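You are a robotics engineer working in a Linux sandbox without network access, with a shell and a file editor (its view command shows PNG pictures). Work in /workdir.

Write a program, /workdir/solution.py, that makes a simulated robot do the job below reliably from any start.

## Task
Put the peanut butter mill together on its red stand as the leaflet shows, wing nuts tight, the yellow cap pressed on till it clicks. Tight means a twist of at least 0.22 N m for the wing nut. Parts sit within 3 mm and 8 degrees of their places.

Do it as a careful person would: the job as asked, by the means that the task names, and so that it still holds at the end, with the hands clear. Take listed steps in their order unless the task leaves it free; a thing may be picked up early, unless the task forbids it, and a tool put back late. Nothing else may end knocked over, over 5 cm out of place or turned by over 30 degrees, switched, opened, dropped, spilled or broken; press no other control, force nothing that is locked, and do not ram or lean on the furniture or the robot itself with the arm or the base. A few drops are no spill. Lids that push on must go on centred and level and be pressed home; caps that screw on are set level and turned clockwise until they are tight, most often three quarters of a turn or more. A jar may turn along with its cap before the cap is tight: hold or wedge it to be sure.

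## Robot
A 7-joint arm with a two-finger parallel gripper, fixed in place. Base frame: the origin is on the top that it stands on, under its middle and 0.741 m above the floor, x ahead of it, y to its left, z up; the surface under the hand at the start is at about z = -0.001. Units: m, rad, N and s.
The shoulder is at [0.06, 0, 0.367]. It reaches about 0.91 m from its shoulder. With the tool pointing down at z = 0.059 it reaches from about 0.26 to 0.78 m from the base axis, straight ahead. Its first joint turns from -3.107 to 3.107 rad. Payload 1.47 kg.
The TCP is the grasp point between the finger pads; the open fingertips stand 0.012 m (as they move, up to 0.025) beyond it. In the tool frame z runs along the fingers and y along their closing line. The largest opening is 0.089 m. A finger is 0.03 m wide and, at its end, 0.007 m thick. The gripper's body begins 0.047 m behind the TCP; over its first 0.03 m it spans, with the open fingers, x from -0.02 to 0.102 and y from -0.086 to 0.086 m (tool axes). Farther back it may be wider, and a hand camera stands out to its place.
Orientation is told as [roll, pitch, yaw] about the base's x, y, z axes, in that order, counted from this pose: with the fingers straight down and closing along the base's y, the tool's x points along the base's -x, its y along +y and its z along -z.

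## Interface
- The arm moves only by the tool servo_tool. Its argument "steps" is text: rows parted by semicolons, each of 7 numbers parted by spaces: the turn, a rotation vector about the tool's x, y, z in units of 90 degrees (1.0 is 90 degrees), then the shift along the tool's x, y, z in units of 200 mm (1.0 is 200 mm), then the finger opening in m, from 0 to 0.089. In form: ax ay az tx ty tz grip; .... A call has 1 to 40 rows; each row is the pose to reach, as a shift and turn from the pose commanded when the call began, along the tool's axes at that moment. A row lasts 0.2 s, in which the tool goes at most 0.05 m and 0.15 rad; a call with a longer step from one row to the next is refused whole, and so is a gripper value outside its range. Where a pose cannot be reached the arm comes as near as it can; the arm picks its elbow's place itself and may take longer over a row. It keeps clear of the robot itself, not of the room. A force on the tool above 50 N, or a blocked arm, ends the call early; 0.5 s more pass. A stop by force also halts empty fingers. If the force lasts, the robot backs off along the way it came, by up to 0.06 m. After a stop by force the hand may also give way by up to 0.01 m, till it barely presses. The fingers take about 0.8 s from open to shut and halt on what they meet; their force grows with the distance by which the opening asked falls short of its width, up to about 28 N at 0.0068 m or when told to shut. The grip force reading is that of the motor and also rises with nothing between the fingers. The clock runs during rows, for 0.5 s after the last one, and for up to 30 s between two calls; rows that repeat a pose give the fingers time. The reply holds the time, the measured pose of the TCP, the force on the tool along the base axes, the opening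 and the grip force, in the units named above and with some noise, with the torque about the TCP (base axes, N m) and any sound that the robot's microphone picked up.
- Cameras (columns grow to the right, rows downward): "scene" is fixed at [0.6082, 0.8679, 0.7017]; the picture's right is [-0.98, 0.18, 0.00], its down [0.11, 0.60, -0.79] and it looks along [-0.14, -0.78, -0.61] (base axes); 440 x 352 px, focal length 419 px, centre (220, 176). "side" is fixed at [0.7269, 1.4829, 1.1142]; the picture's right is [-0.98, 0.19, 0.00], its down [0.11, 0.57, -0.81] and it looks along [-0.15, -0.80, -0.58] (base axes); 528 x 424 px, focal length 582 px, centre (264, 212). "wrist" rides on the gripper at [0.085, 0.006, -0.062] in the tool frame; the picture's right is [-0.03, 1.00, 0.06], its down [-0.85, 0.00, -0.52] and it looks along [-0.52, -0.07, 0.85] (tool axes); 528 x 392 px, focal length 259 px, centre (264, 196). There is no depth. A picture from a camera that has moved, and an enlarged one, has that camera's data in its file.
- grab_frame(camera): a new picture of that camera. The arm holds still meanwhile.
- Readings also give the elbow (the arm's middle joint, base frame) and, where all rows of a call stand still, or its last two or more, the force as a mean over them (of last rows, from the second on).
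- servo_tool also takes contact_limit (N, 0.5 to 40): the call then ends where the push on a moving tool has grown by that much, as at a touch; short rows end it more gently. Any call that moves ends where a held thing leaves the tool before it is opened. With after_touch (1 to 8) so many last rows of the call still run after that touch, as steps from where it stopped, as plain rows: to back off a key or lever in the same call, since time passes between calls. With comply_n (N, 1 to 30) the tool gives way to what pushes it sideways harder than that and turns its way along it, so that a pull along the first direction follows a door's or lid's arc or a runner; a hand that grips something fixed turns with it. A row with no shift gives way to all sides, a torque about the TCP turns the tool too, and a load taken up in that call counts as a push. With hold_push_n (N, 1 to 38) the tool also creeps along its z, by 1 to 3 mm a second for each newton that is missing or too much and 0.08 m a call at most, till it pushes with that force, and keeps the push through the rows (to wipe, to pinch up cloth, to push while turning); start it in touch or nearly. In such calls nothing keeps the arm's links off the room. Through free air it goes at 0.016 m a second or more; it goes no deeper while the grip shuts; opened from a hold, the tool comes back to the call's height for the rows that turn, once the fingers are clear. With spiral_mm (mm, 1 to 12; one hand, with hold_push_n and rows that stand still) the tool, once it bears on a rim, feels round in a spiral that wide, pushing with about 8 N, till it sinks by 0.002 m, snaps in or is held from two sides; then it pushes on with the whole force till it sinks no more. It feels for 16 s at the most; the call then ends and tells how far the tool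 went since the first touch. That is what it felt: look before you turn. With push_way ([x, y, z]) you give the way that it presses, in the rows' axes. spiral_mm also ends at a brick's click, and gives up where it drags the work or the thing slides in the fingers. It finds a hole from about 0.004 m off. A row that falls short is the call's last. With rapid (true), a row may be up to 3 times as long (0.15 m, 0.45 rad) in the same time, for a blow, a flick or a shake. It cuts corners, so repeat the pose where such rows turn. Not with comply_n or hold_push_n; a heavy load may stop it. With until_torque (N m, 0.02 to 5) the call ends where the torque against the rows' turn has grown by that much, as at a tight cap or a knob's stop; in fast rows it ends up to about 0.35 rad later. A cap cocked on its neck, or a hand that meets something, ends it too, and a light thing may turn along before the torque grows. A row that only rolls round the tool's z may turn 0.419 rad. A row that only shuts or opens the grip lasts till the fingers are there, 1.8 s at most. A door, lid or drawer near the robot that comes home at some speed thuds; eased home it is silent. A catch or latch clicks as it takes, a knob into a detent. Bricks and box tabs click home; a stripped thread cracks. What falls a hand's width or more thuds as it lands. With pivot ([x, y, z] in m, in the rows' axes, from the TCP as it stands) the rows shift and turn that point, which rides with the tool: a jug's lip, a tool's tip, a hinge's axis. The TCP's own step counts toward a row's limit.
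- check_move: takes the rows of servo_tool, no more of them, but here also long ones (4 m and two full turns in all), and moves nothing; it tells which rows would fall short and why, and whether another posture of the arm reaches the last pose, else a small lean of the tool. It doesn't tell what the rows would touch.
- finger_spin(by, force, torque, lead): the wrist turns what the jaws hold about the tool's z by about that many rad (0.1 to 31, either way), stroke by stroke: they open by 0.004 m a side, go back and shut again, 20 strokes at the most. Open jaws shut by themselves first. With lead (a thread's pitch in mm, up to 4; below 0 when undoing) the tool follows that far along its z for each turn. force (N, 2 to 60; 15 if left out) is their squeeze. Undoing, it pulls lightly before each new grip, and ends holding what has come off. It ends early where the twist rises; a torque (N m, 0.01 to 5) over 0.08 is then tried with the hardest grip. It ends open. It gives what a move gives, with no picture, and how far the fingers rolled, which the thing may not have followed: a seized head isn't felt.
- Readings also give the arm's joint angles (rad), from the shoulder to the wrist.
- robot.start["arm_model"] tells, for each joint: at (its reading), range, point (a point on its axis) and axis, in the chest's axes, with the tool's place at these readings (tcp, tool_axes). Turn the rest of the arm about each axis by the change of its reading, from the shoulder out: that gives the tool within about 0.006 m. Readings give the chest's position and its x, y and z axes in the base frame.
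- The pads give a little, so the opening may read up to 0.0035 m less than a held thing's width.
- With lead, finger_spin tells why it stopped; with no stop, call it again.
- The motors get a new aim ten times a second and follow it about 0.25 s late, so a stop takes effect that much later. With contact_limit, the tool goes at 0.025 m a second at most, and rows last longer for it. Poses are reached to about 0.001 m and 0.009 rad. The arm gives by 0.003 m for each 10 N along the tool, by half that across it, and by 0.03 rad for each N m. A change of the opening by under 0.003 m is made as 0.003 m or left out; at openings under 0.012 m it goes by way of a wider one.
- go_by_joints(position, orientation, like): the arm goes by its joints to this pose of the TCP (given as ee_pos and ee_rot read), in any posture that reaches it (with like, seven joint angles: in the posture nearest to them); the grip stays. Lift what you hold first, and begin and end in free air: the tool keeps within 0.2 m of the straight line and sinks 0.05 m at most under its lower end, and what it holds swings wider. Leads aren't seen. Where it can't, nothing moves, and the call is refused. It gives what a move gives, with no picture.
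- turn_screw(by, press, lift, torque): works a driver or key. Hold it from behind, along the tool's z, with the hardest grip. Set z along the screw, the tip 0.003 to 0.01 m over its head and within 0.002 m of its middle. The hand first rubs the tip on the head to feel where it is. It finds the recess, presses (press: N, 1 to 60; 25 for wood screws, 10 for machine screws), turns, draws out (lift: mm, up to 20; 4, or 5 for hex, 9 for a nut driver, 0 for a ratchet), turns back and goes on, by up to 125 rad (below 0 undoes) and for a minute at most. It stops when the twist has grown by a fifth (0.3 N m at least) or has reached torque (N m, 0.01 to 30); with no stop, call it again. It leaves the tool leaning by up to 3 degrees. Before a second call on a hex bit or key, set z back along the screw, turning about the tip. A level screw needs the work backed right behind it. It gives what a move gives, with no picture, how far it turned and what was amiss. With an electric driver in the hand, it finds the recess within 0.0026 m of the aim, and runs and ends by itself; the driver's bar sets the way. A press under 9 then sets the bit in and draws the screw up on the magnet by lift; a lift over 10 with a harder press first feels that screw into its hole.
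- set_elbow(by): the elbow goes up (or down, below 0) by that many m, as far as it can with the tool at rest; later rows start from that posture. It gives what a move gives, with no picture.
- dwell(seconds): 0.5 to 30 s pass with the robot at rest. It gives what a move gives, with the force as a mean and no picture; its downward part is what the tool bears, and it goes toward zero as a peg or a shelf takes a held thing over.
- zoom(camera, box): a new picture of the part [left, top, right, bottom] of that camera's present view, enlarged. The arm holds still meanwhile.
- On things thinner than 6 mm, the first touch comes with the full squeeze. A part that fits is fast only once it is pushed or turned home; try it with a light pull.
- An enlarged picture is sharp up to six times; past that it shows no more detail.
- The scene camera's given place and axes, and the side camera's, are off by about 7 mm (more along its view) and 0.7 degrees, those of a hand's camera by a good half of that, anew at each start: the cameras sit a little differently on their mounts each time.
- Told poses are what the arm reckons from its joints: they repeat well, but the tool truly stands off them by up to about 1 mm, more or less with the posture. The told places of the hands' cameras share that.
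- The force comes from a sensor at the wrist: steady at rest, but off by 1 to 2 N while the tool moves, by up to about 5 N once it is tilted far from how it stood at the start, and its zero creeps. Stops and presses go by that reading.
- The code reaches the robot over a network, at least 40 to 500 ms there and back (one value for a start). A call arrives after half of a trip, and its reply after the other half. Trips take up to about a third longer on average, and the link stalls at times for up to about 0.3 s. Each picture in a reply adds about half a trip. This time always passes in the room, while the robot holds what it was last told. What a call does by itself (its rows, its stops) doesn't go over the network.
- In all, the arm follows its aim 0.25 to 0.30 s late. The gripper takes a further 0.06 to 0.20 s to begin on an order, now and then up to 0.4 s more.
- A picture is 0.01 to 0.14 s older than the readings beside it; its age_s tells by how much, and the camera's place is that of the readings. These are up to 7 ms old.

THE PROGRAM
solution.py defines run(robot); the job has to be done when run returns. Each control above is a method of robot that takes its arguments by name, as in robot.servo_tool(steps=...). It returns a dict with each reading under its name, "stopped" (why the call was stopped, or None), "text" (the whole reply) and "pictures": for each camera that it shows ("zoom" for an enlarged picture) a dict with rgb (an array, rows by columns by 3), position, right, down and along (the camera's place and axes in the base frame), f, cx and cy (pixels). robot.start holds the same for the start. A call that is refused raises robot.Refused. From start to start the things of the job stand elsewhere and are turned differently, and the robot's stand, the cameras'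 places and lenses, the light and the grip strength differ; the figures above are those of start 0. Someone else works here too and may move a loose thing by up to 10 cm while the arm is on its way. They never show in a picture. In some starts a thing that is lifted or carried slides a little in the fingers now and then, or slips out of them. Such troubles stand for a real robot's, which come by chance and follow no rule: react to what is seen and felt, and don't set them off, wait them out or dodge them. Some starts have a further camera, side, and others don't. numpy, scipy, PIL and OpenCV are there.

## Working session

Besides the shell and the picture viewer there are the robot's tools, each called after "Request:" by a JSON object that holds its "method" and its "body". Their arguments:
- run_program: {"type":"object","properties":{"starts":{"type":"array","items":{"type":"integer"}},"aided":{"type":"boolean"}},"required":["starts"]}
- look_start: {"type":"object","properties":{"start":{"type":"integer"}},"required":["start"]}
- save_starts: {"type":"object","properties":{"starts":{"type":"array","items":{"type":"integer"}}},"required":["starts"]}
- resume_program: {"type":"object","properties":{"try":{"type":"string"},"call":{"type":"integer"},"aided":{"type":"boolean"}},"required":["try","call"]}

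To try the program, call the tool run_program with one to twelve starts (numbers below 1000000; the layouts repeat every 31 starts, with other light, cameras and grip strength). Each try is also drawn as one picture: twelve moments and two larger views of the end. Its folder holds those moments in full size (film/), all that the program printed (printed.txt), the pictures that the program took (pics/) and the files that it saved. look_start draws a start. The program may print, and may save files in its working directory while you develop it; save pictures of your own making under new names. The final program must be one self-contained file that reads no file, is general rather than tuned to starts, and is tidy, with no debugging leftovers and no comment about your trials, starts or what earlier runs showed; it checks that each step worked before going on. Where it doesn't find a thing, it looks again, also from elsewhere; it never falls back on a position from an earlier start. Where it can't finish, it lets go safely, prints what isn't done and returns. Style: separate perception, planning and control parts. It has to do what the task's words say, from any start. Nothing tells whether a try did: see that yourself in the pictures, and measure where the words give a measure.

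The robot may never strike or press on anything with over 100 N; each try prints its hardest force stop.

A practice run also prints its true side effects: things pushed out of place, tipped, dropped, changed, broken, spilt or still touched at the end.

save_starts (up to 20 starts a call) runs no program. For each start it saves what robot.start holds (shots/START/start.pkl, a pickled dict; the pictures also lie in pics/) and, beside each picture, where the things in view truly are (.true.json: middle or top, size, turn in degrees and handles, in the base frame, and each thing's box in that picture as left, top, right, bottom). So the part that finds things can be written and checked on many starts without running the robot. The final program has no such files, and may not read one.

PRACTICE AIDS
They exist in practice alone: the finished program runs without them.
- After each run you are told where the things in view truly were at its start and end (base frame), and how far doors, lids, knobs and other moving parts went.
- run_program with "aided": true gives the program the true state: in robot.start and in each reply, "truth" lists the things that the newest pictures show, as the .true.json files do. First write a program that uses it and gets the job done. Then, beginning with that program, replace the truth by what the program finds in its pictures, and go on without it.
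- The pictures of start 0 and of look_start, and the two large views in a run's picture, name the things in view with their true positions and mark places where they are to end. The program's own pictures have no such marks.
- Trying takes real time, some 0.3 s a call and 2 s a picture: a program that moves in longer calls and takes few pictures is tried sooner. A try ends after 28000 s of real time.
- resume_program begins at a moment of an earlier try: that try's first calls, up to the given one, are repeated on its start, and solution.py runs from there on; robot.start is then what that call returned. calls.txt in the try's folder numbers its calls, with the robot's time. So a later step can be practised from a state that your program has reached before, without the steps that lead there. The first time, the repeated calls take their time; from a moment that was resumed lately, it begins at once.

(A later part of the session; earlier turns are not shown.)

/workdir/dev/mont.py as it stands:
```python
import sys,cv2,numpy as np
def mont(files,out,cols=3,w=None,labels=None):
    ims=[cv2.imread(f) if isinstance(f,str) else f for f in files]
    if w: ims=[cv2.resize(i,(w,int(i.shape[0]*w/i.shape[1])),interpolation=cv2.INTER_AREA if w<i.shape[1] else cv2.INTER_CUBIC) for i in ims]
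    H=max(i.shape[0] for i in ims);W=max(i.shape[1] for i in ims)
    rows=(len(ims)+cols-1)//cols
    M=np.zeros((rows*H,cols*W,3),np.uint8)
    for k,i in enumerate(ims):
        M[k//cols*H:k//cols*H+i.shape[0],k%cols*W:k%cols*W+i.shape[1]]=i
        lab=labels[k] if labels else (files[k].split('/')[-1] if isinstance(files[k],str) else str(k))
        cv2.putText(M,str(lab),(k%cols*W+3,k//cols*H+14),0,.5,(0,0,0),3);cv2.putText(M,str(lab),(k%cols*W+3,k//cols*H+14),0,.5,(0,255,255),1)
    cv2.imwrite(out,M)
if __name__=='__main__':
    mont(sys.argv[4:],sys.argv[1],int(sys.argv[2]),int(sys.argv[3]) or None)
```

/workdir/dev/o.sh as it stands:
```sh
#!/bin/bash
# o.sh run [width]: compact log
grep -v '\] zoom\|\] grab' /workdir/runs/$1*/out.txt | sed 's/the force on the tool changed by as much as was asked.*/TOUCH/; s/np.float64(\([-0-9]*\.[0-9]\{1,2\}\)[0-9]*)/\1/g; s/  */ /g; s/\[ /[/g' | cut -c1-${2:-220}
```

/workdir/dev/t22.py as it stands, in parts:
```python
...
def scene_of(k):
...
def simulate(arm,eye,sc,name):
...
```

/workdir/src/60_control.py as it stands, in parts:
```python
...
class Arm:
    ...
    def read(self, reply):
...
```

```bash
cd /workdir; cat dev/t22.py dev/t23.py dev/ed.py
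```

```text
# offline planner test on scenes made from the truth:  t22.py layouts...
exec(open('/workdir/dev/rv.py').read())
T=pickle.load(open('dev/truth.pkl','rb')); S=pickle.load(open('dev/stands.pkl','rb'))
def scene_of(k):
    st=pickle.load(open(f'shots/{k}/start.pkl','rb')); rb=Replay([(0,0,st)]); arm=Arm(rb); eye=Eye(rb,arm); tt=list(T[k])
    sc_=[t for t in tt if t['name']=='mill spindle'][0]['size'][2]/.1604; z=np.median([t['foot_top_z'][0] for t in tt])
    stand=Body(STAND,Pose(np.r_[S[k][0][:2],z],turn(Z*S[k][1])),sc_); L=[t for t in tt if t['name']=='leaflet']
    leaf=Body(LEAFLET,Pose(np.r_[L[0]['centre'][:2],z],turn(Z*np.radians(L[0]['yaw']))) if L else stand.pose@Pose(.37*Y))
    global find_table_edge
    find_table_edge=lambda *a: leaf.pose.apply(np.array([(-.9,-.8,0),(.9,-.8,0),(.9,.11,0),(-.9,.11,0)]))
    d=f'runs/010_start{k}'
    if os.path.exists(d): lp,lR,ls,E=pickle.load(open(d+'/leaf.pkl','rb')); leaf=Body(LEAFLET,Pose(np.r_[lp[:2],z],lR),ls)
    sc=Scene(stand,leaf,None)
    for t in tt:
        kind=NAMES.get(t['name'])
        if kind:
            b=kind.resting(np.r_[t['centre'][:2],z+(.005*sc_ if kind is SPINDLE else 0)],turn(Z*np.radians(t['yaw']))@turn(X*np.radians(90*(kind is NUT))),sc_); sc.missing(kind)[0].body=b
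    for p in sc.missing(BLOCK): p.body=BLOCK.resting(np.r_[sc.of_kind(SPINDLE)[0].body.middle[:2],z],np.eye(3),sc_)
    return arm,eye,sc
def desc(pl,t):
    f=lambda a:'l%.2f y%d c%.1f'%(np.arctan2(a.path[0].R[2,0],-a.path[0].R[2,2]),np.degrees(wrap(heading(a.path[0].R[:,1])+np.pi/2-pl.model.bearing(a.path[0].p))),a.cost)
    return f'[w{t.grip.width:.0f} {f(t.source)} > {f(t.target)} ={t.cost:.1f}]'
def tipof(m,q,r):
    qs=[a+s*(b-a) for a,b in zip([q,*r],r) for s in np.linspace(0,1,9)]; u=np.array([m.forward(x)[0].R[2] for x in qs]); line=unit(np.linspace(u[0],u[-1],40))
    return np.arccos(np.clip((u@line.T).max(1),-1,1)).max()
def simulate(arm,eye,sc,name):
    pl=Planner(arm.model,sc,eye.mount); out=[]; q=arm.model.home; T0=time.time(); nl=0; ns=0
    for st in STEPS:
        parts=[p for p in sc.of_kind(st.kind) if not p.fitted]; part=parts[0]; o=''; t0=time.time(); t=None; k=0
        if part.body and (not os.environ.get('K') or os.environ['K'] in st.kind.name):
          o='r%.2f '%arm.model.span(part.body.middle)
          for k in range(4):
            t=pl.to_seat(part,st); fin=bool(t)
            t=t or pl.to_table(part)
            if not t: o+=' NONE'; break
            o+=desc(pl,t); ns+=not fin
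            q1=arm.model.solve(t.source.path[-1]); r1=plan_route(arm.model,pl.room(),q,q1,t.source.opening)
            q=arm.model.solve(t.target.path[-1]); r2=plan_route(arm.model,pl.room(part),q1,q,t.grip.width*MM*sc.scale,part.body.at(t.source.path[0].inverse()@part.body.pose))
            if not(r1 and r2): o+=' NOROUTE%d%d'%(bool(r1),bool(r2))
            elif tipof(arm.model,q1,r2)>.2: o+=' NOTSTEADY%.2f'%tipof(arm.model,q1,r2)
            nl+=len(r1 or [])+len(r2 or []); part.body=t.goal
            if fin: break
          else: o+=' LOOP'
        part.body=pl.seat(st); part.fitted=True
        if t and os.environ.get('V') or 'NO' in o or 'LOOP' in o or k>1 or t and t.cost>2.5: out.append(f'  {st.kind.name} {o} {time.time()-t0:.0f}s')
    print(name,round(time.time()-T0),'s legs',nl,'stagings',ns,''.join('\n'+o for o in out),flush=True)
if __name__=='__main__':
    for k in sys.argv[1:]: simulate(*scene_of(int(k)),k)
# t23.py layout:stepindex ... : why no grasp; top views -> v/a.png
__name__='x'; exec(open('/workdir/dev/t22.py').read())
import collections
def upto(k,i):
    arm,eye,sc=scene_of(k); pl=Planner(arm.model,sc,eye.mount)
    for st in STEPS[:i]:
        part=[p for p in sc.of_kind(st.kind) if not p.fitted][0]; part.body=pl.seat(st); part.fitted=True
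    return arm,sc,pl,[p for p in sc.of_kind(STEPS[i].kind) if not p.fitted][0]
def top(sc,c,label,half=.2,n=400):
    im=np.full((n,n,3),255,np.uint8); P=np.vstack([b.skin for b in sc.bodies()]+[sc.wall.skin]); P=P[np.argsort(P[:,2])]
    for p in P[np.abs(P-c)[:,:2].max(1)<half]:
        h=np.clip((p[2]-sc.table_z)/.15,0,1); cv2.circle(im,(int(n/2+(p[0]-c[0])/half*n/2),int(n/2-(p[1]-c[1])/half*n/2)),2,(int(255*(1-h)),120,int(255*h)),-1)
    cv2.circle(im,(n//2,n//2),3,(0,0,0),-1); d=unit(np.array([.06,0])-c[:2]); cv2.arrowedLine(im,(40,n-40),(int(40+30*d[0]),int(n-40-30*d[1])),(0,0,0),2); cv2.putText(im,label,(5,20),0,.6,(0,0,0),2); cv2.rectangle(im,(0,0),(n,n),(0,0,0)); return im
if 't23' in sys.argv[0]:
  ims=[]
  for a in sys.argv[1:]:
    k,i=map(int,a.split(':')); arm,sc,pl,part=upto(k,i); room=pl.room(part); itself=Room([part.body],-1,pl.camera); why=collections.Counter()
    for grip,lean,tool,cost in holds(part,sc.table_z):
        w=grip.width*MM*sc.scale+7*MM
        why['ik' if arm.model.solve(tool) is None else 'self' if itself.for_hand(tool,w,1*MM)<=.5*MM else 'room' if room.for_hand(tool,w,1*MM)<=.8*MM else 'ok' if pl.access(room,part.body,tool,[w],(.01,.003)) else 'path']+=1
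    print(a,part.kind.name,'r%.2f'%arm.model.span(part.body.middle),dict(why)); ims.append(top(sc,part.body.middle,a+' '+part.kind.name))
  ims+=[ims[0]*0]*(-len(ims)%4); cv2.imwrite('v/a.png',np.vstack([np.hstack(ims[i:i+4]) for i in range(0,len(ims),4)]))
def sub(f,a,b,n=1):
    f='/workdir/'+f; s=open(f).read(); assert a in s,(f,a); open(f,'w').write(s.replace(a,b) if n==0 else s.replace(a,b,n))
def between_(f,a,b,new):
    """replace from marker a up to (not including) marker b (None = end)"""
    f='/workdir/'+f; s=open(f).read(); i=s.index(a); j=len(s) if b is None else s.index(b,i+1); open(f,'w').write(s[:i]+new+s[j:])
```

```bash
cd /workdir && cat dev/harness.py dev/rv.py dev/t20.py; ls runs | tail -20; ls runs/019_start44 | head -50; df -h /workdir /tmp | tail -2; free -m; ps aux --sort=-%cpu | head -5
```

```text
# ---------------------------------------------------------------- dev harness
import pickle, time, traceback, sys, os
np.set_printoptions(precision=2, suppress=True, linewidth=220)
OUT = None
def P(*a):
    print(*a, file=OUT, flush=True)
def mm(v): return np.round(np.asarray(v) * 1000, 1)
class Recorder:
    def __init__(s, robot):
        global OUT
        OUT = open('out.txt', 'w')
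        s.robot = robot; s.start = robot.start; s.Refused = robot.Refused; s.n = 0
        s.file = open('rec.pkl', 'wb'); s.keep('start', {}, robot.start); s.truth = robot.start.get('truth'); s.t0 = time.time(); s.time = 0
    def keep(s, name, kw, r):
        if isinstance(r, dict):
            r = dict(r); r['pictures'] = {k: {**p, 'rgb': cv2.imencode('.png', p['rgb'])[1]} for k, p in (r.get('pictures') or {}).items()}
        pickle.dump((name, kw, r), s.file); s.file.flush()
    def __getattr__(s, name):
        def call(**kw):
            s.n += 1
            try: r = getattr(s.robot, name)(**kw)
            except s.Refused as e:
                s.n -= 1; P(f'  REFUSED', name, str(e)[:200]); raise
            s.keep(name, kw, r); s.last = r
            if r.get('truth') is not None: s.truth = r['truth']
            opts = {k: v for k, v in kw.items() if k not in ('steps', 'position', 'orientation', 'like', 'box', 'camera')}
            if 'ee_pos' in r and name not in ('zoom', 'grab_frame'):
                s.time = r['time_s']
                extra = [l for l in r['text'].splitlines() if l.strip() and not l.startswith(('time_s', 'ee_', 'ft_', 'moment', 'grip_w', 'grasp_f', 'joint a', 'elbow', 'chest', 'mean force', 'truth', 'joints allow', 'stops so far'))]
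                P(f'  [{s.n}] {name[:5]} t{r["time_s"]:.0f}', opts or '', mm(r['ee_pos']), 'F', np.round(r['ft_force'], 1), 'M', np.round(r['moment'], 2), 'w', mm(r['grip_width']), r['grasp_force'], ' | '.join(extra)[:420])
            else: P(f'  [{s.n}] {name}', r['text'][:200].replace('\n', ' ') if name == 'check_move' else '')
            return r
        return call
def run(robot):
    r = Recorder(robot)
    try: main(r)
    except Exception: P(traceback.format_exc()); print(traceback.format_exc()[-600:])
    print('calls', r.n, 'real', round(time.time() - r.t0), 'cpu', round(time.process_time()), 'sim', r.time)
exec(open('/workdir/dev/off.py').read()); exec(open('/workdir/dev/ck.py').read())
class Run:
    """views of a run by call number"""
    def __init__(s,d):
        s.d=d=rundir(d); s.rec=load(d); cks=sorted(glob.glob(d+'/ck_*.pkl'),key=os.path.getmtime); s.ck=pickle.load(open(cks[-1],'rb'))
        import re
        s.first=int(re.search(r'\[(\d+)\]',open(d+'/out.txt').read()).group(1)); s.scene,s.model,s.mount=restore_scene(s.ck)
    def reply(s,n): return s.rec[n-s.first+1][2]
    def state(s,n):
        while not (isinstance(s.reply(n),dict) and 'ee_pos' in s.reply(n)): n-=1
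        return s.reply(n)
    def view(s,n):
        r=s.reply(n); v=View(list(r['pictures'].values())[-1],Pose(*s.ck['corr']))
        v.hand=Body(finger_shape(round(s.state(n)['grip_width']/MM)),v.told@Pose(*s.ck['mount']).inverse()); return v
    def true(s,n,kind,near=None):
        near=s.view(n).hand.pose.p if near is None else near
        t=min([t for t in s.reply(n)['truth'] if NAMES.get(t['name']) is kind],key=lambda t:norm(t['centre']-near)); return t
def shrink(v,k):
    w=View.__new__(View); vars(w).update(vars(v)); w.rgb=cv2.resize(v.rgb,None,fx=k,fy=k,interpolation=cv2.INTER_AREA); w.f=v.f*k; w.centre=(v.centre+.5)*k-.5; w.size=np.array(w.rgb.shape[1::-1]); return w
# free-depth in-hand fit against the z-fixed one
exec(open('/workdir/dev/rv.py').read())
def helds(pat):
  for d in sorted(sum((glob.glob('/workdir/runs/'+a+'*') for a in pat),[])):
    if not os.path.exists(d+'/held.pkl'): continue
    R=Run(d); f=open(d+'/held.pkl','rb')
    while True:
        try: n,name,p,Rm,s=pickle.load(f)
        except EOFError: break
        kind=[k for k in KINDS if k.name==name][0]
        yield d,R,n,kind,Body(kind.shape,Pose(p,Rm),s),R.view(n)
if __name__=='__main__':
  res={}
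  for d,R,n,kind,b,v in helds(sys.argv[1:]):
        ax=level_axes(v.hand.pose); A=refine(b,[v],[],1.5*MM,ax,x=1*MM,y=1*MM,yaw=.1); B=A
        for _ in range(3): B=refine(B,[v],[],1*MM,ax,x=5*MM,y=1*MM,z=5*MM,yaw=.1)
        t=R.true(n,kind); e=(t['centre']-A.middle)@ax
        res.setdefault(kind.name,[]).append('%s:%d z%.1f/%.1f %.2f>%.2f'%(d[-2:],n,(B.middle-A.middle)[2]*1e3,e[2]*1e3,support(A,[v])[0],support(B,[v])[0]))
  for k,r in res.items(): print(k,' | '.join(r))
010_start9
011_start13
011_start19
012_start19
013_start19
014_start19
015_start19
016_start13
016_start19
017_start13
018_start38
018_start44
018_start48
018_start50
018_start56
018_start61
019_start44
019_start48
019_start56
019_start61
calls.txt
ck_0.pkl
ck_1.pkl
ck_10.pkl
ck_11.pkl
ck_12.pkl
ck_13.pkl
ck_2.pkl
ck_3.pkl
ck_4.pkl
ck_5.pkl
ck_6.pkl
ck_7.pkl
ck_8.pkl
ck_9.pkl
ck_end.pkl
film
film.png
held.pkl
o_0066_held.jpg
o_0067_host.jpg
o_0076_after.jpg
o_0089_held.jpg
o_0090_host.jpg
o_0095_after.jpg
o_0107_held.jpg
o_0108_host.jpg
o_0113_after.jpg
o_0127_held.jpg
o_0128_host.jpg
o_0133_after.jpg
o_0147_refit.jpg
o_0177_held.jpg
o_0178_host.jpg
o_0183_after.jpg
o_0196_held.jpg
o_0197_host.jpg
o_0202_after.jpg
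o_0214_held.jpg
o_0215_host.jpg
o_0224_after.jpg
o_0236_held.jpg
o_0237_host.jpg
o_0246_after.jpg
o_0257_held.jpg
o_0258_host.jpg
o_0263_after.jpg
o_0275_held.jpg
o_0276_host.jpg
o_0281_after.jpg
/dev/vda        252G  2.7G   79G   4% /
/dev/vda        252G  2.7G   79G   4% /
               total        used        free      shared  buff/cache   available
Mem:            3984         350        3380          13         478        3634
Swap:              0           0           0
USER       PID %CPU %MEM    VSZ   RSS TTY      STAT START   TIME COMMAND
root        53 10.0  0.0      0     0 ?        S    18:14  30:18 [kswapd0]
root      4685  1.1  0.0      0     0 ?        I<   21:53   1:00 [kworker/1:2H-kblockd]
root         1  0.3  0.3  65776 13720 ?        S<Ll 18:14   1:11 /process_api --firecracker-init --addr 0.0.0.0:2024 --max-ws-buffer-size 32768 --block-local-connections --log-vsock-port 5002 --control-vsock-port 5001 --listen-vsock-port 2024 --tcp-readiness-only --auth-required
```

```bash
cd /workdir && dev/o.sh 019_start44 200 | tail -120 | head -75
```

```text
 [435] servo t718 {'until_torque': 0.1} [601. 274.8 157.4] F [0.6 0.6 0. ] M [0.05 -0.02 0.01] w 3.4 26.3 
 [436] servo t720 [601.1 274.8 157.6] F [-0.2 0.3 0.1] M [-0.03 -0.03 0.01] w 14.1 0.1 
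 [437] servo t724 {'contact_limit': 6} [601. 274.5 157.3] F [-0.2 0.1 -0.1] M [-0.01 -0.04 0.02] w 14.1 0.0 
 [438] servo t726 [601.2 274.6 157.3] F [-0.4 0.1 0.1] M [0. -0.07 0.01] w 3.4 26.2 
 [439] servo t730 {'until_torque': 0.1} [601.4 274.4 156.8] F [0.4 0.3 0. ] M [0.02 -0.06 0.02] w 3.4 25.4 
 [440] servo t733 [601.6 274.4 157. ] F [-0.3 0. -0.1] M [0.01 -0.05 0.02] w 14.1 0.1 
 [441] servo t736 {'contact_limit': 6} [601.1 274.4 156.4] F [-0.5 -0.1 0. ] M [0.02 -0.08 0.01] w 14.1 0.0 
 [442] servo t738 [601.3 274.5 156.5] F [0.4 0.6 -0.3] M [-0.01 -0.07 0.03] w 3.4 25.9 
 [443] servo t743 {'until_torque': 0.1} [601.2 274.4 155.7] F [1.2 0.6 0.2] M [0.02 -0.1 0. ] w 3.4 25.4 
 [444] servo t745 [601.1 274.6 156.5] F [-0.4 -0.3 0.1] M [0.05 -0.07 0.02] w 14.1 0.0 
 [445] servo t748 {'contact_limit': 6} [601.8 274.7 155.8] F [-0.4 -0.1 0.1] M [0.03 -0.06 0.02] w 14.1 0.1 
 [446] servo t750 [601.3 274.4 155.8] F [-0.7 0. 0.1] M [0. -0.08 0.03] w 3.4 26.0 
 [447] servo t754 {'until_torque': 0.1} [601.1 274.8 155.2] F [1. 0.9 0.3] M [0.06 -0.09 0. ] w 3.4 25.8 
 [448] servo t756 [601.1 274.5 155.9] F [-0.6 -0.1 -0.2] M [0.03 -0.09 0.01] w 14.1 0.0 
 [449] servo t760 {'contact_limit': 6} [601.5 274.5 155.3] F [0.1 0. 0. ] M [0. 0.01 0.02] w 14.1 0.1 
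 [450] servo t762 [601.3 274.5 155.2] F [-0.5 -0.1 -0.1] M [-0.01 -0.01 0.01] w 3.4 25.7 
 [451] servo t767 {'until_torque': 0.1} [601.3 274.7 154.7] F [1. 0.5 0. ] M [0.03 -0.1 0.01] w 3.4 25.9 
 [452] servo t769 [600.9 274.6 155.4] F [-0.3 0. 0.1] M [0. -0.04 0.01] w 14.1 0.1 
 [453] servo t773 {'contact_limit': 6} [601.5 274. 154.7] F [-0.2 0.1 0.1] M [0.01 -0.04 0.01] w 14.1 0.1 
 [454] servo t774 [601.5 274. 154.8] F [0. 0.2 0. ] M [0. -0.02 0.03] w 3.4 25.4 
 [455] servo t777 {'until_torque': 0.1} [601. 274.2 154.7] F [0. -0.1 0. ] M [0. -0.08 -0.08] w 4.2 26.6 stopped in row 13: the torque grew by the amount asked; the commanded pose is now the measured 
 [456] servo t779 [601. 274.2 154.7] F [-0.4 -0.5 0. ] M [0. -0.05 0.13] w 4.2 25.6 
 [457] servo t780 [601. 274.2 154.7] F [0. 0. 0.] M [0.02 -0.02 0.15] w 4.2 25.5 
 [458] servo t781 [601. 274.2 154.7] F [-0.2 0.2 0.3] M [-0.02 -0.03 0.16] w 4.2 25.8 
 [459] servo t782 [601.1 274.2 154.9] F [-0.1 0.1 0.2] M [0. -0.04 0.2 ] w 4.2 26.3 
 [460] servo t784 [601.1 274.2 154.9] F [-0.1 0. 0.2] M [0.01 -0.05 0.2 ] w 4.2 25.5 
 [461] servo t785 [601.1 274.2 154.9] F [-0.1 -0.2 0.3] M [0.04 -0.05 0.23] w 4.2 25.8 
 [462] servo t786 [601.1 274.3 154.8] F [-0.6 -0.3 1. ] M [-0.03 0.02 0.24] w 4.2 25.4 
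 [463] servo t787 [601.1 274.3 154.8] F [-0.4 -0.2 0.1] M [0.04 -0.1 0.24] w 4.2 25.6 
 [464] servo t788 [601.1 274.3 154.8] F [-0.5 -0.2 0.3] M [0. 0. 0.26] w 4.2 25.9 
 [465] servo t790 [601.1 274.3 154.8] F [-0.5 -0.1 0.2] M [-0.03 -0.05 0.29] w 4.2 25.9 
 [466] servo t791 [601.1 274.3 154.8] F [0.1 0. 0.3] M [-0.01 -0.04 0.3 ] w 4.2 25.1 
 [467] servo t792 [601. 274.3 154.8] F [-0.3 -0.3 0.3] M [0.01 -0.02 0.36] w 4.2 25.8 
 [468] servo t793 [601. 274.3 154.8] F [-0.1 0. -0.3] M [0.01 -0.01 0.02] w 14.1 0.2 
 [469] servo t795 [600.7 274.2 244.8] F [-0.5 0.1 -0.1] M [0. -0.08 0.01] w 14.1 0.0 
===== 12 hopper call 469
 [470] dwell t796 {'seconds': 0.5} [600.7 274.2 244.6] F [-0.3 0. 0.1] M [0.01 -0.06 0.01] w 14.1 0.1 
 [471] servo t798 [600.7 274.1 244.6] F [-0.3 -0.1 -0.1] M [0.02 -0.05 0.01] w 20.9 0.1 
 [472] go_by t800 [255.2 406.2 240.6] F [-0.2 0. -0.3] M [0.01 -0.02 0.02] w 20.9 0.0 
 [473] go_by t801 [255.7 406.8 140.3] F [-0.2 0.1 -0.2] M [-0.01 -0.03 0.01] w 20.9 0.1 
refit True [0.2 0.2 0. ] [0. 0. 0.] [0.91 0.97] d[-0.8 -0.3 -0.3] yaw -172.0 tilt 0
take [l0.00 y-4 c0.0 > l0.00 y-2 c0.0 =0.4] w5.1
 [475] servo t802 [256.9 406.9 95.3] F [-0.4 0.1 -0.1] M [0. -0.06 0.03] w 20.9 0.1 
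 [476] servo t804 {'contact_limit': 5} [256.5 407.5 70.6] F [-0.3 -0.1 0.1] M [0.02 -0.05 0.02] w 20.9 0.0 
 [477] servo t806 [256.4 407.4 70.7] F [-0.4 0. 0.3] M [0.01 -0.06 0.02] w 4.6 26.0 
 [478] servo t807 [256.9 407.2 140.6] F [-0.2 0.1 -1. ] M [0.01 0. 0.02] w 4.6 26.1 
 [479] go_by t809 [508.6 310.4 345.4] F [-0.4 -0.1 -0.6] M [0.06 -0.05 0.01] w 4.6 26.4 
 [480] servo t810 [508.4 310.2 284.8] F [-0.3 0.1 -0.7] M [0.03 -0.02 0.02] w 4.6 26.5 
inhand True [-0.2 -0.5 0. ] [-0. 0. 0.3] [0.86 0.87] d[-0.7 1.1 -0.6] yaw 162.0 tilt 0
host [0.4 0.5 0. ] [0.59 0.07]
 [483] servo t813 [507.7 309.9 274.1] F [-0.1 0.1 -0.9] M [0.03 0. 0.02] w 4.6 26.4 
 [484] servo t819 {'contact_limit': 5} [507.9 310.5 178.5] F [-0.5 0. 0.4] M [0.04 -0.04 0.02] w 4.6 26.2 stopped in row 26: TOUCH
gap 0.5 [0.1 0.7] d[-0.2 0.8 0.7] yaw 162.0 tilt 1
 [485] servo t820 [507.7 309.4 178.5] F [-0.2 0.1 0. ] M [0. -0.04 0.02] w 12.2 0.1 
 [486] servo t822 [507.5 309.1 344.6] F [-0.4 -0.1 -0.5] M [0.02 -0.06 0.02] w 12.2 0.0 
seated True [0.3 -0. 0. ] [0. 0. 0.] [0.89 0.95] d[-0.4 0.8 0.4] yaw 162.0 tilt 0
===== 13 crank call 487
 [488] dwell t823 {'seconds': 0.5} [507.7 309.3 344.5] F [-0.3 0.3 -0.3] M [-0.03 -0.06 0.02] w 12.2 0.0 
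 [489] servo t825 [507.7 309.3 344.5] F [-0.3 0. -0.1] M [0.01 -0.05 0.02] w 30.0 0.0 
 [490] go_by t827 [611.3 393.7 95.4] F [-0.4 -0.2 -0.3] M [0.05 -0.06 0.01] w 30.0 0.1 
refit True [-0.3 -0.3 0. ] [0. 0. -0.] [0.78 1. ] d[-0.7 0.5 0.2] yaw -70.0 tilt 0
take [l0.00 y74 c0.0 > l0.00 y154 c0.2 =1.1] w13.9
 [492] servo t829 [611.3 394. 51.2] F [-0.4 0.1 -0.4] M [0. -0.06 0.02] w 30.0 0.1 
 [493] servo t830 {'contact_limit': 5} [611.4 393.2 25.8] F [-0.1 -0.2 0. ] M [0.04 -0.02 0.01] w 30.0 0.0 
 [494] servo t832 [611.5 393.2 26. ] F [-0.1 -0.2 -0.1] M [0.05 -0.01 0.01] w 13.3 19.6 
 [495] servo t834 [611.2 393.6 96. ] F [-0.4 0.1 -0.8] M [0.03 -0.05 0.01] w 13.3 19.4 
 [496] go_by t836 [568.4 273.8 301.1] F [-0.1 -0.1 -0.9] M [0.02 0.01 0.01] w 13.3 19.2 
 [497] servo t837 [568.4 274.7 240.2] F [-0.3 -0.3 -1.1] M [0.06 -0.02 0.02] w 13.3 19.6 
inhand True [0.1 0. 0. ] [0. 0. 0.2] [0.76 0.75] d[-0.9 0.3 0.1] yaw 3.0 tilt 0
host [1. 0. 0.] [0.73 0.13]
 [500] servo t839 [569.9 274.1 228.5] F [-0.2 0.1 -0.8] M [-0.01 -0.02 0.02] w 13.3 19.4 
 [501] servo t842 {'contact_limit': 5} [569.7 274.1 192.9] F [-0.2 0. -0.9] M [0.01 0. 0.01] w 13.3 19.2 stopped in row 11: TOUCH
gap -0.5 [-0. -0.3] d[-0.2 1. -0.6] yaw 3.0 tilt 1
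 [502] servo t844 [569.8 274.2 192.9] F [-0.5 0. -0.1] M [0.02 -0.08 0. ] w 20.9 0.0 
 [503] servo t845 [569.5 274.1 300.8] F [-0.3 -0.1 0. ] M [0.02 -0.04 0.01] w 20.9 0.1 
```

```bash
cd /workdir && dev/o.sh 019_start44 200 | tail -45 | head -12; cat dev/off.py; ls start0/pics; python3 dev/mont.py v/a.png 3 520 runs/019_start44/o_0498_held.jpg runs/019_start44/o_0499_host.jpg runs/019_start44/o_0504_after.jpg
```

```text
seated False [2.7 0.3 0. ] [0. 0. -0.5] [0.75 0.93] d[2.6 0.9 -3.1] yaw 3.0 tilt 4
PRINT Setback: the crank is not seen in its seat.
===== 13 crank call 504
 [505] servo t847 [569.6 274. 300.4] F [0. -0.2 0.1] M [0.03 0. 0.01] w 30.0 0.1 
 [506] go_by t848 [571.9 273.9 263.8] F [-0.4 0.3 -0.1] M [-0.02 -0.05 0.01] w 30.0 0.1 
refit True [-0.9 -0.1 0. ] [0. 0. 0.1] [0.73 0.89] d[0.7 1. -3.1] yaw 3.0 tilt 4
take [l0.00 y154 c0.2 > l0.00 y154 c0.2 =1.3] w13.9
 [508] servo t849 [570.6 274.5 218.5] F [-0.1 0.2 0.3] M [-0.02 -0.02 0.01] w 30.0 0.0 
 [509] servo t851 {'contact_limit': 5} [570.2 274.8 193.2] F [-0.2 0.1 -0.1] M [0. -0.04 0.02] w 30.0 0.0 
 [510] servo t853 [570.4 274.5 194.5] F [-0.1 -0.8 2.5] M [-0.14 0.02 0.05] w 13.7 19.3 
 [511] servo t854 [570.6 274.3 221. ] F [-0.2 0.2 -0.1] M [-0.02 -0.03 0.01] w 5.7 0.1 stopped in row 3: the held thing left the tool; the commanded pose is now the measured one
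PRINT Setback: the crank slipped out of the fingers.
import glob,pickle,sys,time,os
for _f in sorted(glob.glob('/workdir/src/*.py')): exec(compile(open(_f).read(),_f,'exec'))
sys.path.insert(0,'/workdir/dev'); from mont import mont
np.set_printoptions(precision=2,suppress=True,linewidth=220)
def mm(v): return np.round(np.asarray(v)*1000,1)
def rundir(r): return r if os.path.isdir(str(r)) else glob.glob('/workdir/runs/%03d_*'%int(r))[0]
def load(run):
    out=[]
    with open(rundir(run)+'/rec.pkl','rb') as f:
        while True:
            try: n,kw,r=pickle.load(f)
            except EOFError: break
            if isinstance(r,dict):
                for p in r['pictures'].values(): p['rgb']=cv2.imdecode(p['rgb'],1)
            out.append((n,kw,r))
    return out
class Replay:
    class Refused(Exception): pass
    def __init__(s,rec): s.rec=rec; s.start=rec[0][2]; s.n=0
    def __getattr__(s,name):
        def call(**kw):
            s.n+=1; n,k,r=s.rec[s.n]
            assert n==name,(s.n,n,name)
            if isinstance(r,str): raise s.Refused(r)
            return r
        return call
def draw(bodies,v,zoom=2,crop=True,others=(),size=500,pad=10):
    im=cv2.resize(v.rgb[...,::-1],None,fx=zoom,fy=zoom,interpolation=cv2.INTER_CUBIC); allp=[]
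    for b in bodies:
        l=outline(b,v,[o for o in [*bodies,*others] if o is not b]); Q=(l.pixels+.5)*zoom-.5; allp.append((v.project(b.skin)+.5)*zoom)
        for p in Q: cv2.circle(im,tuple(int(x) for x in np.round(p*16)),12,(0,255,0),-1,cv2.LINE_AA,4)
    if crop:
        Q=np.vstack(allp); c=(Q.min(0)+Q.max(0))/2; h=min(2000,(Q.max(0)-Q.min(0)).max()/2+pad)
        im=cv2.resize(cv2.getRectSubPix(im,(int(2*h),int(2*h)),tuple(map(float,np.clip(c,0,np.array(im.shape[1::-1])-1)))),(size,size))
    return im
000_scene.json
000_scene.png
000_side.json
000_side.png
000_wrist.json
000_wrist.png
```

View /workdir/v/a.png

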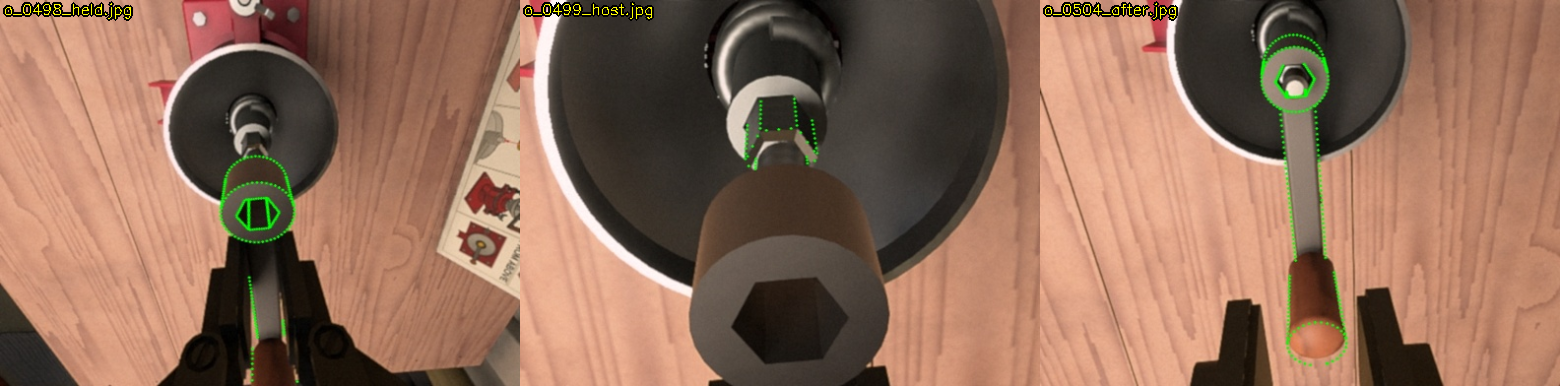

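```bash
cd /workdir && cat dev/slips.py; for d in runs/01[1-9]*; do echo "$d $(grep -c 'held thing left' $d/out.txt) takes $(grep -c '^take' $d/out.txt)"; done; grep -h -B3 'held thing left' runs/019_start61/out.txt runs/018*/out.txt runs/01[1-7]*/out.txt | cut -c1-200
```

```text
# list in-hand slides and moves of loose things from the truth in rec.pkl
import pickle,sys,glob,re,numpy as np
from scipy.spatial.transform import Rotation
np.set_printoptions(precision=1,suppress=True)
for d in sorted(sum((glob.glob('/workdir/runs/'+a+'*') for a in sys.argv[1:]),[])):
    n=int(re.search(r'\[(\d+)\]',open(d+'/out.txt').read()).group(1))-2; ref=None; picks=0; f=open(d+'/rec.pkl','rb')
    while True:
        try: name,kw,r=pickle.load(f)
        except EOFError: break
        n+=1
        if not isinstance(r,dict) or 'ee_pos' not in r or not r.get('truth'): continue
        p=np.array(r['ee_pos']); R=Rotation.from_euler('xyz',r['ee_rot']).as_matrix()@np.diag([-1,1,-1])
        if r['stopped'] and 'as much as was asked' not in r['stopped']: print(d[14:],n,'t%d'%r['time_s'],'STOP',r['stopped'][:90])
        if r['grasp_force']<8: ref=None; continue
        t=min(r['truth'],key=lambda t:np.linalg.norm(t['centre']-p)-(ref is not None and t['name']==ref[0])*.03); o=(t['centre']-p)@R*1000
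        if ref is None: ref=(t['name'],o,t['tilt'],R,r['time_s']); picks+=1
        elif t['name']==ref[0] and (np.linalg.norm(o-ref[1])>1.7 or (abs(t['tilt']-ref[2])>1 and abs(R[2]-ref[3][2]).max()<.02)):
            print(d[14:],n,name[:5],'t%d'%r['time_s'],'+%d'%(r['time_s']-ref[4]),t['name'],o-ref[1],'tilt',ref[2],t['tilt'],'touch'*bool(r['stopped'])); ref=(t['name'],o,t['tilt'],R,ref[4])
    print(d[14:],'picks',picks)
runs/011_start13 0 takes 0
runs/011_start19 0 takes 0
runs/012_start19 0 takes 0
runs/013_start19 0 takes 0
runs/014_start19 0 takes 0
runs/015_start19 1 takes 0
runs/016_start13 0 takes 0
runs/016_start19 0 takes 0
runs/017_start13 0 takes 0
runs/018_start38 0 takes 0
runs/018_start44 0 takes 0
runs/018_start48 0 takes 0
runs/018_start50 0 takes 0
runs/018_start56 0 takes 0
runs/018_start61 0 takes 0
runs/019_start44 1 takes 16
runs/019_start48 0 takes 10
runs/019_start56 0 takes 12
runs/019_start61 3 takes 19
  [60] servo t87  [252.7  96.5  68.1] F [ 0.  -0.3 -0.2] M [0.04 0.01 0.01] w 48.0 0.2 
  [61] servo t89 {'contact_limit': 5} [252.6  96.2  43.5] F [-0.1  0.   0.2] M [0.01 0.   0.  ] w 48.0 0.0 
  [62] servo t91  [252.5  96.1  43.6] F [ 0.  -0.1  0.2] M [0.03 0.01 0.  ] w 31.5 22.4 
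  [63] servo t93  [251.7  96.  111.7] F [ 0.  -0.1 -0.2] M [0.02 0.02 0.  ] w 21.3 0.0 stopped in row 5: the held thing left the tool; the commanded pose is now the measured one
--
  [181] servo t274 {'contact_limit': 5} [458.3 293.8  59.7] F [-0.7 -0.1  0. ] M [ 0.02 -0.11  0.  ] w 37.2 0.1 
  [182] servo t276  [458.1 293.9  59.7] F [-0.8  0.   0. ] M [ 0.02 -0.11  0.  ] w 20.8 22.7 
  [183] servo t277  [457.8 294.1 130.2] F [-0.7  0.  -0.2] M [ 0.01 -0.11  0.  ] w 20.8 0.0 
  [184] go_by t278  [457.8 294.3 130.1] F [-0.8  0.  -0.3] M [ 0.   -0.11  0.  ] w 10.5 0.1 stopped: the held thing left the tool; the commanded pose is now the measured one
--
  [417] servo t668 {'contact_limit': 20} [415.5  14.4 231.5] F [-0.1 -0.8 -5.7] M [ 0.18 -0.03 -0.02] w 50.5 22.8 
  [418] go_by t670  [415.8  14.3 332.4] F [ 0.  -0.7 -5.6] M [ 0.16 -0.02 -0.02] w 50.5 22.9 
  REFUSED go_by_joints it found no way there; nothing moved
  [419] go_by t674  [ 343.7 -226.3  189.4] F [-0.2  0.1 -1.1] M [0.04 0.04 0.01] w 43.2 0.2 heard: thud | stopped: the held thing left the tool; the commanded pose is now the measured one
--
refit d[ 0.3  0.2 -0.2] yaw -14.0 tilt 90 -14.885100181069493
  [273] servo t384  [ 289.8 -357.2   50.5] F [ 2.  -1.6 -1.3] M [0.27 0.07 0.31] w 50.8 0.0 stops so far: 2, the hardest at 50 N
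  [274] servo t386 {'contact_limit': 5} [ 289.4 -356.6   26. ] F [ 2.  -1.7 -1.2] M [0.26 0.08 0.32] w 50.8 0.1 stops so far: 2, the hardest at 50 N
  [275] servo t388  [ 290.3 -357.5   29.8] F [ 1.7 -1.3  1.1] M [0.3  0.02 0.31] w 23.1 1.3 stops so far: 2, the hardest at 50 N | stopped in row 2: the held thing left the tool; the commanded pose is
```

```bash
cd /workdir && python3 dev/slips.py 011 012 013 014 016 017 019 2>&1 | cut -c1-170
```

```text
011_start13 picks 0
011_start19 picks 0
012_start19 picks 4
013_start19 picks 1
014_start19 227 go_by t318 +4 blue spring [ 0.   0.2 -2.1] tilt 0 0 
014_start19 picks 6
016_start13 picks 2
016_start19 picks 0
017_start13 126 servo t280 +5 wing nut [ 1.1  1.5 -0.6] tilt 0 0 
017_start13 138 servo t311 +5 wing nut [ 0.8  1.4 -0.8] tilt 0 0 
017_start13 144 servo t327 +5 wing nut [1.  1.5 0.5] tilt 0 0 
017_start13 162 servo t374 +5 wing nut [1.  1.6 0.4] tilt 0 0 
017_start13 picks 11
019_start44 69 servo t88 +8 brass bush [-0.4 -0.5  0.4] tilt 0 2 touch
019_start44 73 servo t94 +14 brass bush [-0.2  0.2 -0.5] tilt 2 0 touch
019_start44 194 go_by t261 +8 black spacer [1.7 1.4 0. ] tilt 0 0 
019_start44 219 servo t294 +10 black spacer [-0.7 -0.2 -0.1] tilt 0 2 touch
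019_start44 221 servo t300 +15 black spacer [-0.1  0.1 -0. ] tilt 2 0 touch
019_start44 239 servo t328 +13 red upper plate [-1.4  0.7 -0.7] tilt 0 0 touch
019_start44 318 servo t449 +3 wing nut [-1.6  0.7 -0.4] tilt 0 0 
019_start44 322 servo t460 +4 wing nut [-1.6  0.9  0.4] tilt 0 0 
019_start44 326 servo t470 +4 wing nut [-1.9  0.6 -0.3] tilt 0 0 
019_start44 330 servo t481 +4 wing nut [-1.9  0.6  0.4] tilt 0 0 
019_start44 334 servo t493 +5 wing nut [-1.6  0.7  0.2] tilt 0 0 
019_start44 338 servo t504 +4 wing nut [-1.8  0.8 -0.6] tilt 0 0 
019_start44 342 servo t517 +6 wing nut [-1.7  0.7  0.5] tilt 0 0 
019_start44 350 servo t541 +4 wing nut [-1.4  1.   0.5] tilt 0 0 
019_start44 354 servo t553 +5 wing nut [-1.8  0.8  0.5] tilt 0 0 
019_start44 358 servo t563 +3 wing nut [-1.7  0.9 -0.5] tilt 0 0 
019_start44 362 t572 STOP stopped in row 8: the torque grew by the amount asked; the commanded pose is now the measu
019_start44 455 t777 STOP stopped in row 13: the torque grew by the amount asked; the commanded pose is now the meas
019_start44 500 servo t839 +7 mill crank [-0.4  1.8  0.5] tilt 0 0 
019_start44 511 t853 STOP stopped in row 3: the held thing left the tool; the commanded pose is now the measured one
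019_start44 picks 41
019_start48 picks 10
019_start56 118 go_by t185 +8 toothed grinding plate [1.4 1.7 0. ] tilt 0 1 
019_start56 177 servo t288 +10 black spacer [ 2.1 -0.3 -0.2] tilt 0 11 touch
019_start56 185 servo t301 +24 black spacer [-0.3 -0.7 -0.1] tilt 11 8 touch
019_start56 191 servo t310 +33 black spacer [-0.2  0.   0. ] tilt 8 5 touch
019_start56 193 servo t315 +38 black spacer [-0.9  0.5 -0.3] tilt 5 3 touch
019_start56 277 servo t461 +2 wing nut [0.1 1.9 0.8] tilt 0 0 
019_start56 281 servo t473 +4 wing nut [-1.1  2.  -0.6] tilt 0 0 
019_start56 285 servo t485 +4 wing nut [-1.2  1.8  0.1] tilt 0 0 
019_start56 289 servo t497 +5 wing nut [-1.1  2.  -0.7] tilt 0 0 
019_start56 293 servo t507 +3 wing nut [-1.6  2.1  0.3] tilt 0 0 
019_start56 297 servo t517 +3 wing nut [-0.9  1.8  0.3] tilt 0 0 
019_start56 301 servo t528 +3 wing nut [-1.2  1.8 -0.6] tilt 0 0 
019_start56 305 servo t538 +3 wing nut [-1.   1.8  0.6] tilt 0 0 
019_start56 309 servo t548 +3 wing nut [-1.2  1.7 -0.7] tilt 0 0 
019_start56 313 servo t559 +3 wing nut [-1.5  1.7  0.3] tilt 0 0 
019_start56 317 t567 STOP stopped in row 4: the torque grew by the amount asked; the commanded pose is now the measu
019_start56 340 go_by t606 +6 wing nut [-0.6  1.5 -1.1] tilt 90 90 
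019_start56 344 servo t612 +12 wing nut [0.9 0.2 0.2] tilt 90 94 touch
019_start56 picks 23
019_start61 63 t92 STOP stopped in row 5: the held thing left the tool; the commanded pose is now the measured one
019_start61 166 servo t248 +6 toothed grinding plate [-2.8 -0.3  3.5] tilt 0 0 
019_start61 184 t278 STOP the held thing left the tool; the commanded pose is now the measured one
019_start61 265 go_by t406 +3 feed worm [ 1.1 -0.8  2.9] tilt 0 1 
019_start61 301 servo t469 +6 black spacer [-1.5 -0.9  0. ] tilt 0 0 
019_start61 331 go_by t529 +5 red upper plate [3.7 0.4 5.9] tilt 0 24 
019_start61 332 go_by t533 +9 red upper plate [-1.1  1.3  0.1] tilt 24 47 
019_start61 333 servo t534 +10 red upper plate [-0.2  0.1 -0.2] tilt 47 41 
019_start61 336 servo t537 +13 red upper plate [-0.8 -0.4 -0.7] tilt 41 37 
019_start61 337 servo t541 +18 red upper plate [-4.1 -0.7 -3.7] tilt 37 0 touch
019_start61 355 servo t566 +42 red upper plate [ 1.5  0.9 -0.7] tilt 0 0 touch
019_start61 368 go_by t588 +64 red upper plate [ 5.1 -1.3  5.9] tilt 0 20 
019_start61 369 go_by t592 +68 red upper plate [-1.9  0.3  0.1] tilt 20 44 
019_start61 370 servo t593 +70 red upper plate [-5.5 -0.1 -2.6] tilt 44 3 
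019_start61 373 servo t596 +73 red upper plate [-0.3 -0.3 -1. ] tilt 3 0 touch
019_start61 382 go_by t614 +5 red upper plate [7.2 0.2 7.2] tilt 0 23 
019_start61 383 go_by t618 +9 red upper plate [-1.2  1.2  0.3] tilt 23 40 
019_start61 384 servo t619 +10 red upper plate [-2.4 -0.4 -1.3] tilt 40 29 
019_start61 388 servo t626 +17 red upper plate [-5.1 -0.  -2.7] tilt 29 0 touch
019_start61 398 servo t640 +31 red upper plate [ 1.1  0.1 -1.5] tilt 0 1 touch
019_start61 419 t674 STOP the held thing left the tool; the commanded pose is now the measured one
019_start61 435 go_by t702 +8 red upper plate [7.7 0.4 5. ] tilt 0 21 
019_start61 437 servo t708 +13 red upper plate [-4.1  0.5 -1.1] tilt 21 40 
019_start61 440 servo t710 +16 red upper plate [-1.  -0.4  0.3] tilt 40 38 
019_start61 441 servo t715 +21 red upper plate [-2.9  0.2 -3.5] tilt 38 0 touch
019_start61 443 servo t718 +23 red upper plate [-0.8 -0.2  0.3] tilt 0 4 touch
019_start61 445 servo t721 +26 red upper plate [-0.1  0.2  0.9] tilt 4 10 touch
019_start61 446 servo t722 +28 red upper plate [-0.8  0.2 -0.2] tilt 10 7 
019_start61 449 servo t728 +33 red upper plate [-1.2 -0.7 -0.1] tilt 7 3 touch
019_start61 467 servo t755 +7 blue spring [ 1.1 -0.3 -1.3] tilt 0 0 
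019_start61 501 go_by t807 +7 wing nut [-1.2  1.2 -0.7] tilt 90 0 
019_start61 560 t955 STOP stopped in row 13: the torque grew by the amount asked; the commanded pose is now the meas
019_start61 picks 31
```

```bash
cd /workdir && cat > /tmp/prof.py <<'E'
__name__='x'; exec(open('/workdir/dev/t22.py').read())
import cProfile,pstats
cProfile.runctx("simulate(*scene_of(9),9)",globals(),locals(),'/tmp/p.out')
pstats.Stats('/tmp/p.out').sort_stats('cumtime').print_stats(28)
E
python3 /tmp/prof.py | cut -c1-150 | grep -v '^$' | head -50; env | grep -i 'thread\|OMP'
```

```text
9 74 s legs 73 stagings 4 
Mon Jan  4 23:20:13 2027    /tmp/p.out
         24897479 function calls (24822279 primitive calls) in 74.164 seconds
   Ordered by: cumulative time
   List reduced from 412 to 28 due to restriction <28>
   ncalls  tottime  percall  cumtime  percall filename:lineno(function)
        1    0.000    0.000   74.166   74.166 {built-in method builtins.exec}
        1    0.000    0.000   74.166   74.166 <string>:1(<module>)
        1    0.004    0.004   74.150   74.150 <string>:26(simulate)
       23    0.318    0.014   65.664    2.855 /workdir/src/52_grasp.py:159(transfer)
       19    0.046    0.002   57.351    3.018 /workdir/src/52_grasp.py:202(to_seat)
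    57927    0.491    0.000   47.859    0.001 /workdir/src/52_grasp.py:164(access)
     3714    0.261    0.000   46.104    0.012 /workdir/src/52_grasp.py:133(access)
     6494    2.992    0.000   28.767    0.004 /workdir/src/50_plan.py:44(solve)
    66730    5.523    0.000   16.797    0.000 /workdir/src/50_plan.py:23(forward)
     7866    0.139    0.000   15.641    0.002 /workdir/src/52_grasp.py:88(holds)
     7843    8.183    0.001   15.022    0.002 /workdir/src/52_grasp.py:46(hold)
    39681    8.881    0.000   14.202    0.000 /workdir/src/50_plan.py:109(for_hand)
105430/37555    0.085    0.000   12.659    0.000 {built-in method builtins.min}
        4    0.023    0.006    8.857    2.214 /workdir/src/52_grasp.py:223(to_table)
    18493    0.043    0.000    7.113    0.000 /workdir/src/52_grasp.py:152(<genexpr>)
       38    0.021    0.001    7.050    0.186 /workdir/src/50_plan.py:156(plan_route)
   557838    6.297    0.000    6.297    0.000 {Rodrigues}
   498277    0.680    0.000    5.986    0.000 /workdir/src/10_base.py:27(turn)
   518560    5.121    0.000    5.121    0.000 {method 'reduce' of 'numpy.ufunc' objects}
     3945    0.060    0.000    4.171    0.001 /workdir/src/50_plan.py:161(gap)
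      143    0.045    0.000    3.629    0.025 /workdir/src/50_plan.py:181(free_legs)
    21288    2.616    0.000    3.375    0.000 /workdir/src/50_plan.py:129(for_points)
   626649    2.843    0.000    3.319    0.000 /workdir/src/10_base.py:80(__matmul__)
    17107    0.029    0.000    2.967    0.000 /workdir/src/52_grasp.py:153(<genexpr>)
    31372    0.048    0.000    2.589    0.000 {method 'mean' of 'numpy.ndarray' objects}
```

```bash
cd /workdir && for s in 44 48 56 61; do echo "--$s"; dev/o.sh 019_start$s | grep '^gap\|^=====\|^seated' | awk '/^=====/{printf "\n%s %s:",$2,$4} /^gap/{printf " %s",$2} /^seated/{printf " | %s %s %s %s", $2,$3,$4,$8}'; echo; done
```

```text
--44

0 bush: 18.1 19.2 -0.4 | True [0.4 1. 0.
1 ring: -0.4 | True [-0.1 0.6 0.
2 call: -0.3 | True [-0.2 0.1 0.
3 plate: 0.1 | True [0.7 0.8 0.
4 worm:
4 worm:
4 worm: -0.3 | True [0.4 0.1 0.
5 spacer: -0.0 | True [1.2 0.5 0.
6 spacer: 51.8 51.5 0.5 | True [-0.9 0.3 0.
7 plate: 35.1 34.8 0.9 | True [1.4 0.5 0.
8 spring: 0.8 | True [0.7 0.7 0.
9 spring: 0.5 | True [-0.2 -0.6 0.
10 nut: 2.9 3.9 3.5 0.2 | True [-0.2 0.2 0. | True [0.5 -0.3 0.
11 nut: -0.4 | True [0.2 -0.4 0. | True [-0.2 0.1 0.
12 call: 0.5 | True [0.3 -0. 0.
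13 call: -0.5 | False [2.7 0.3 0.
13 call:
13 call:
13 call:
13 call:
13 call:
--48

0 bush: -0.5 | True [0.7 0.3 0.
1 ring: -0.2 | True [0.3 0.1 0.
2 call: -0.1 | True [-0.4 0.3 0.
3 plate: 0.2 | True [-0. 0.3 0.
4 worm: -0.1 | True [0.2 0.6 0.
5 spacer: 0.7 | True [0.5 -0. 0.
6 spacer: 0.5 | True [0.5 0.6 0.
7 plate: 0.6 | True [0.7 0.8 0.
8 spring: 12.1 0.4 | True [0.5 -0.2 0.
9 spring: 0.3 | True [-0.2 0. 0.
10 nut:
10 nut:
10 nut:
10 nut:
10 nut:
10 nut:
--56

0 bush: -0.8 | True [-0.1 -0.3 0.
1 ring: 0.0 | True [0.5 -0.4 0.
2 call: -0.4 | True [-0.4 0.2 0.
3 plate: -0.6 | True [-0.1 -0.2 0.
4 worm: -0.1 | True [-0.5 -0.1 0.
5 spacer: 0.1 | True [-1. -0.6 0.
6 spacer: 50.6 49.7 42.0 41.6 40.6 38.8 38.1 36.6 0.3 | True [-1.2 -0.2 0.
7 plate: 0.5 | True [-0.2 -0.3 0.
8 spring: 1.0 | True [-0.2 -0.1 0.
9 spring: 0.3 | True [-0. -0. -0.]
10 nut: -0.9 | True [-0.8 -0.2 0. | True [1.4 -0.1 0.
11 nut:
11 nut:
11 nut:
11 nut:
11 nut:
11 nut:
--61

0 bush:
0 bush: -1.1 | True [0.5 -0.1 0.
1 ring: -0.1 | True [-1. 0. 0.]
2 call: -0.3 | True [0.6 -0.5 0.
3 plate: -3.6 | True [0.4 -1.9 0.
4 worm:
4 worm:
4 worm: -2.6 | True [0.9 -1.1 0.
5 spacer: 0.3 | True [-0.5 -0.3 0.
6 spacer: 0.0 | True [0.2 0.3 0.
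7 plate: 41.6 41.6 41.4 41.1 40.9 40.4 40.6 40.3 40.2 40.0 40.2 39.9 40.0 39.7 39.6
7 plate: 47.0 46.6 46.2 45.6 45.7 45.2 45.1 44.9 44.9 44.7 44.6 44.5 44.0 44.2 44.0
7 plate: 39.7 37.5 36.2 36.9 4.4 | True [2. 0.9 0.
8 spring: 1.1 | True [-0.9 0.5 0.
9 spring: 0.7 | True [0.3 -0.8 0.
10 nut: 0.1 | True [0.1 0.4 0. | True [-0.1 -0.3 0.
```

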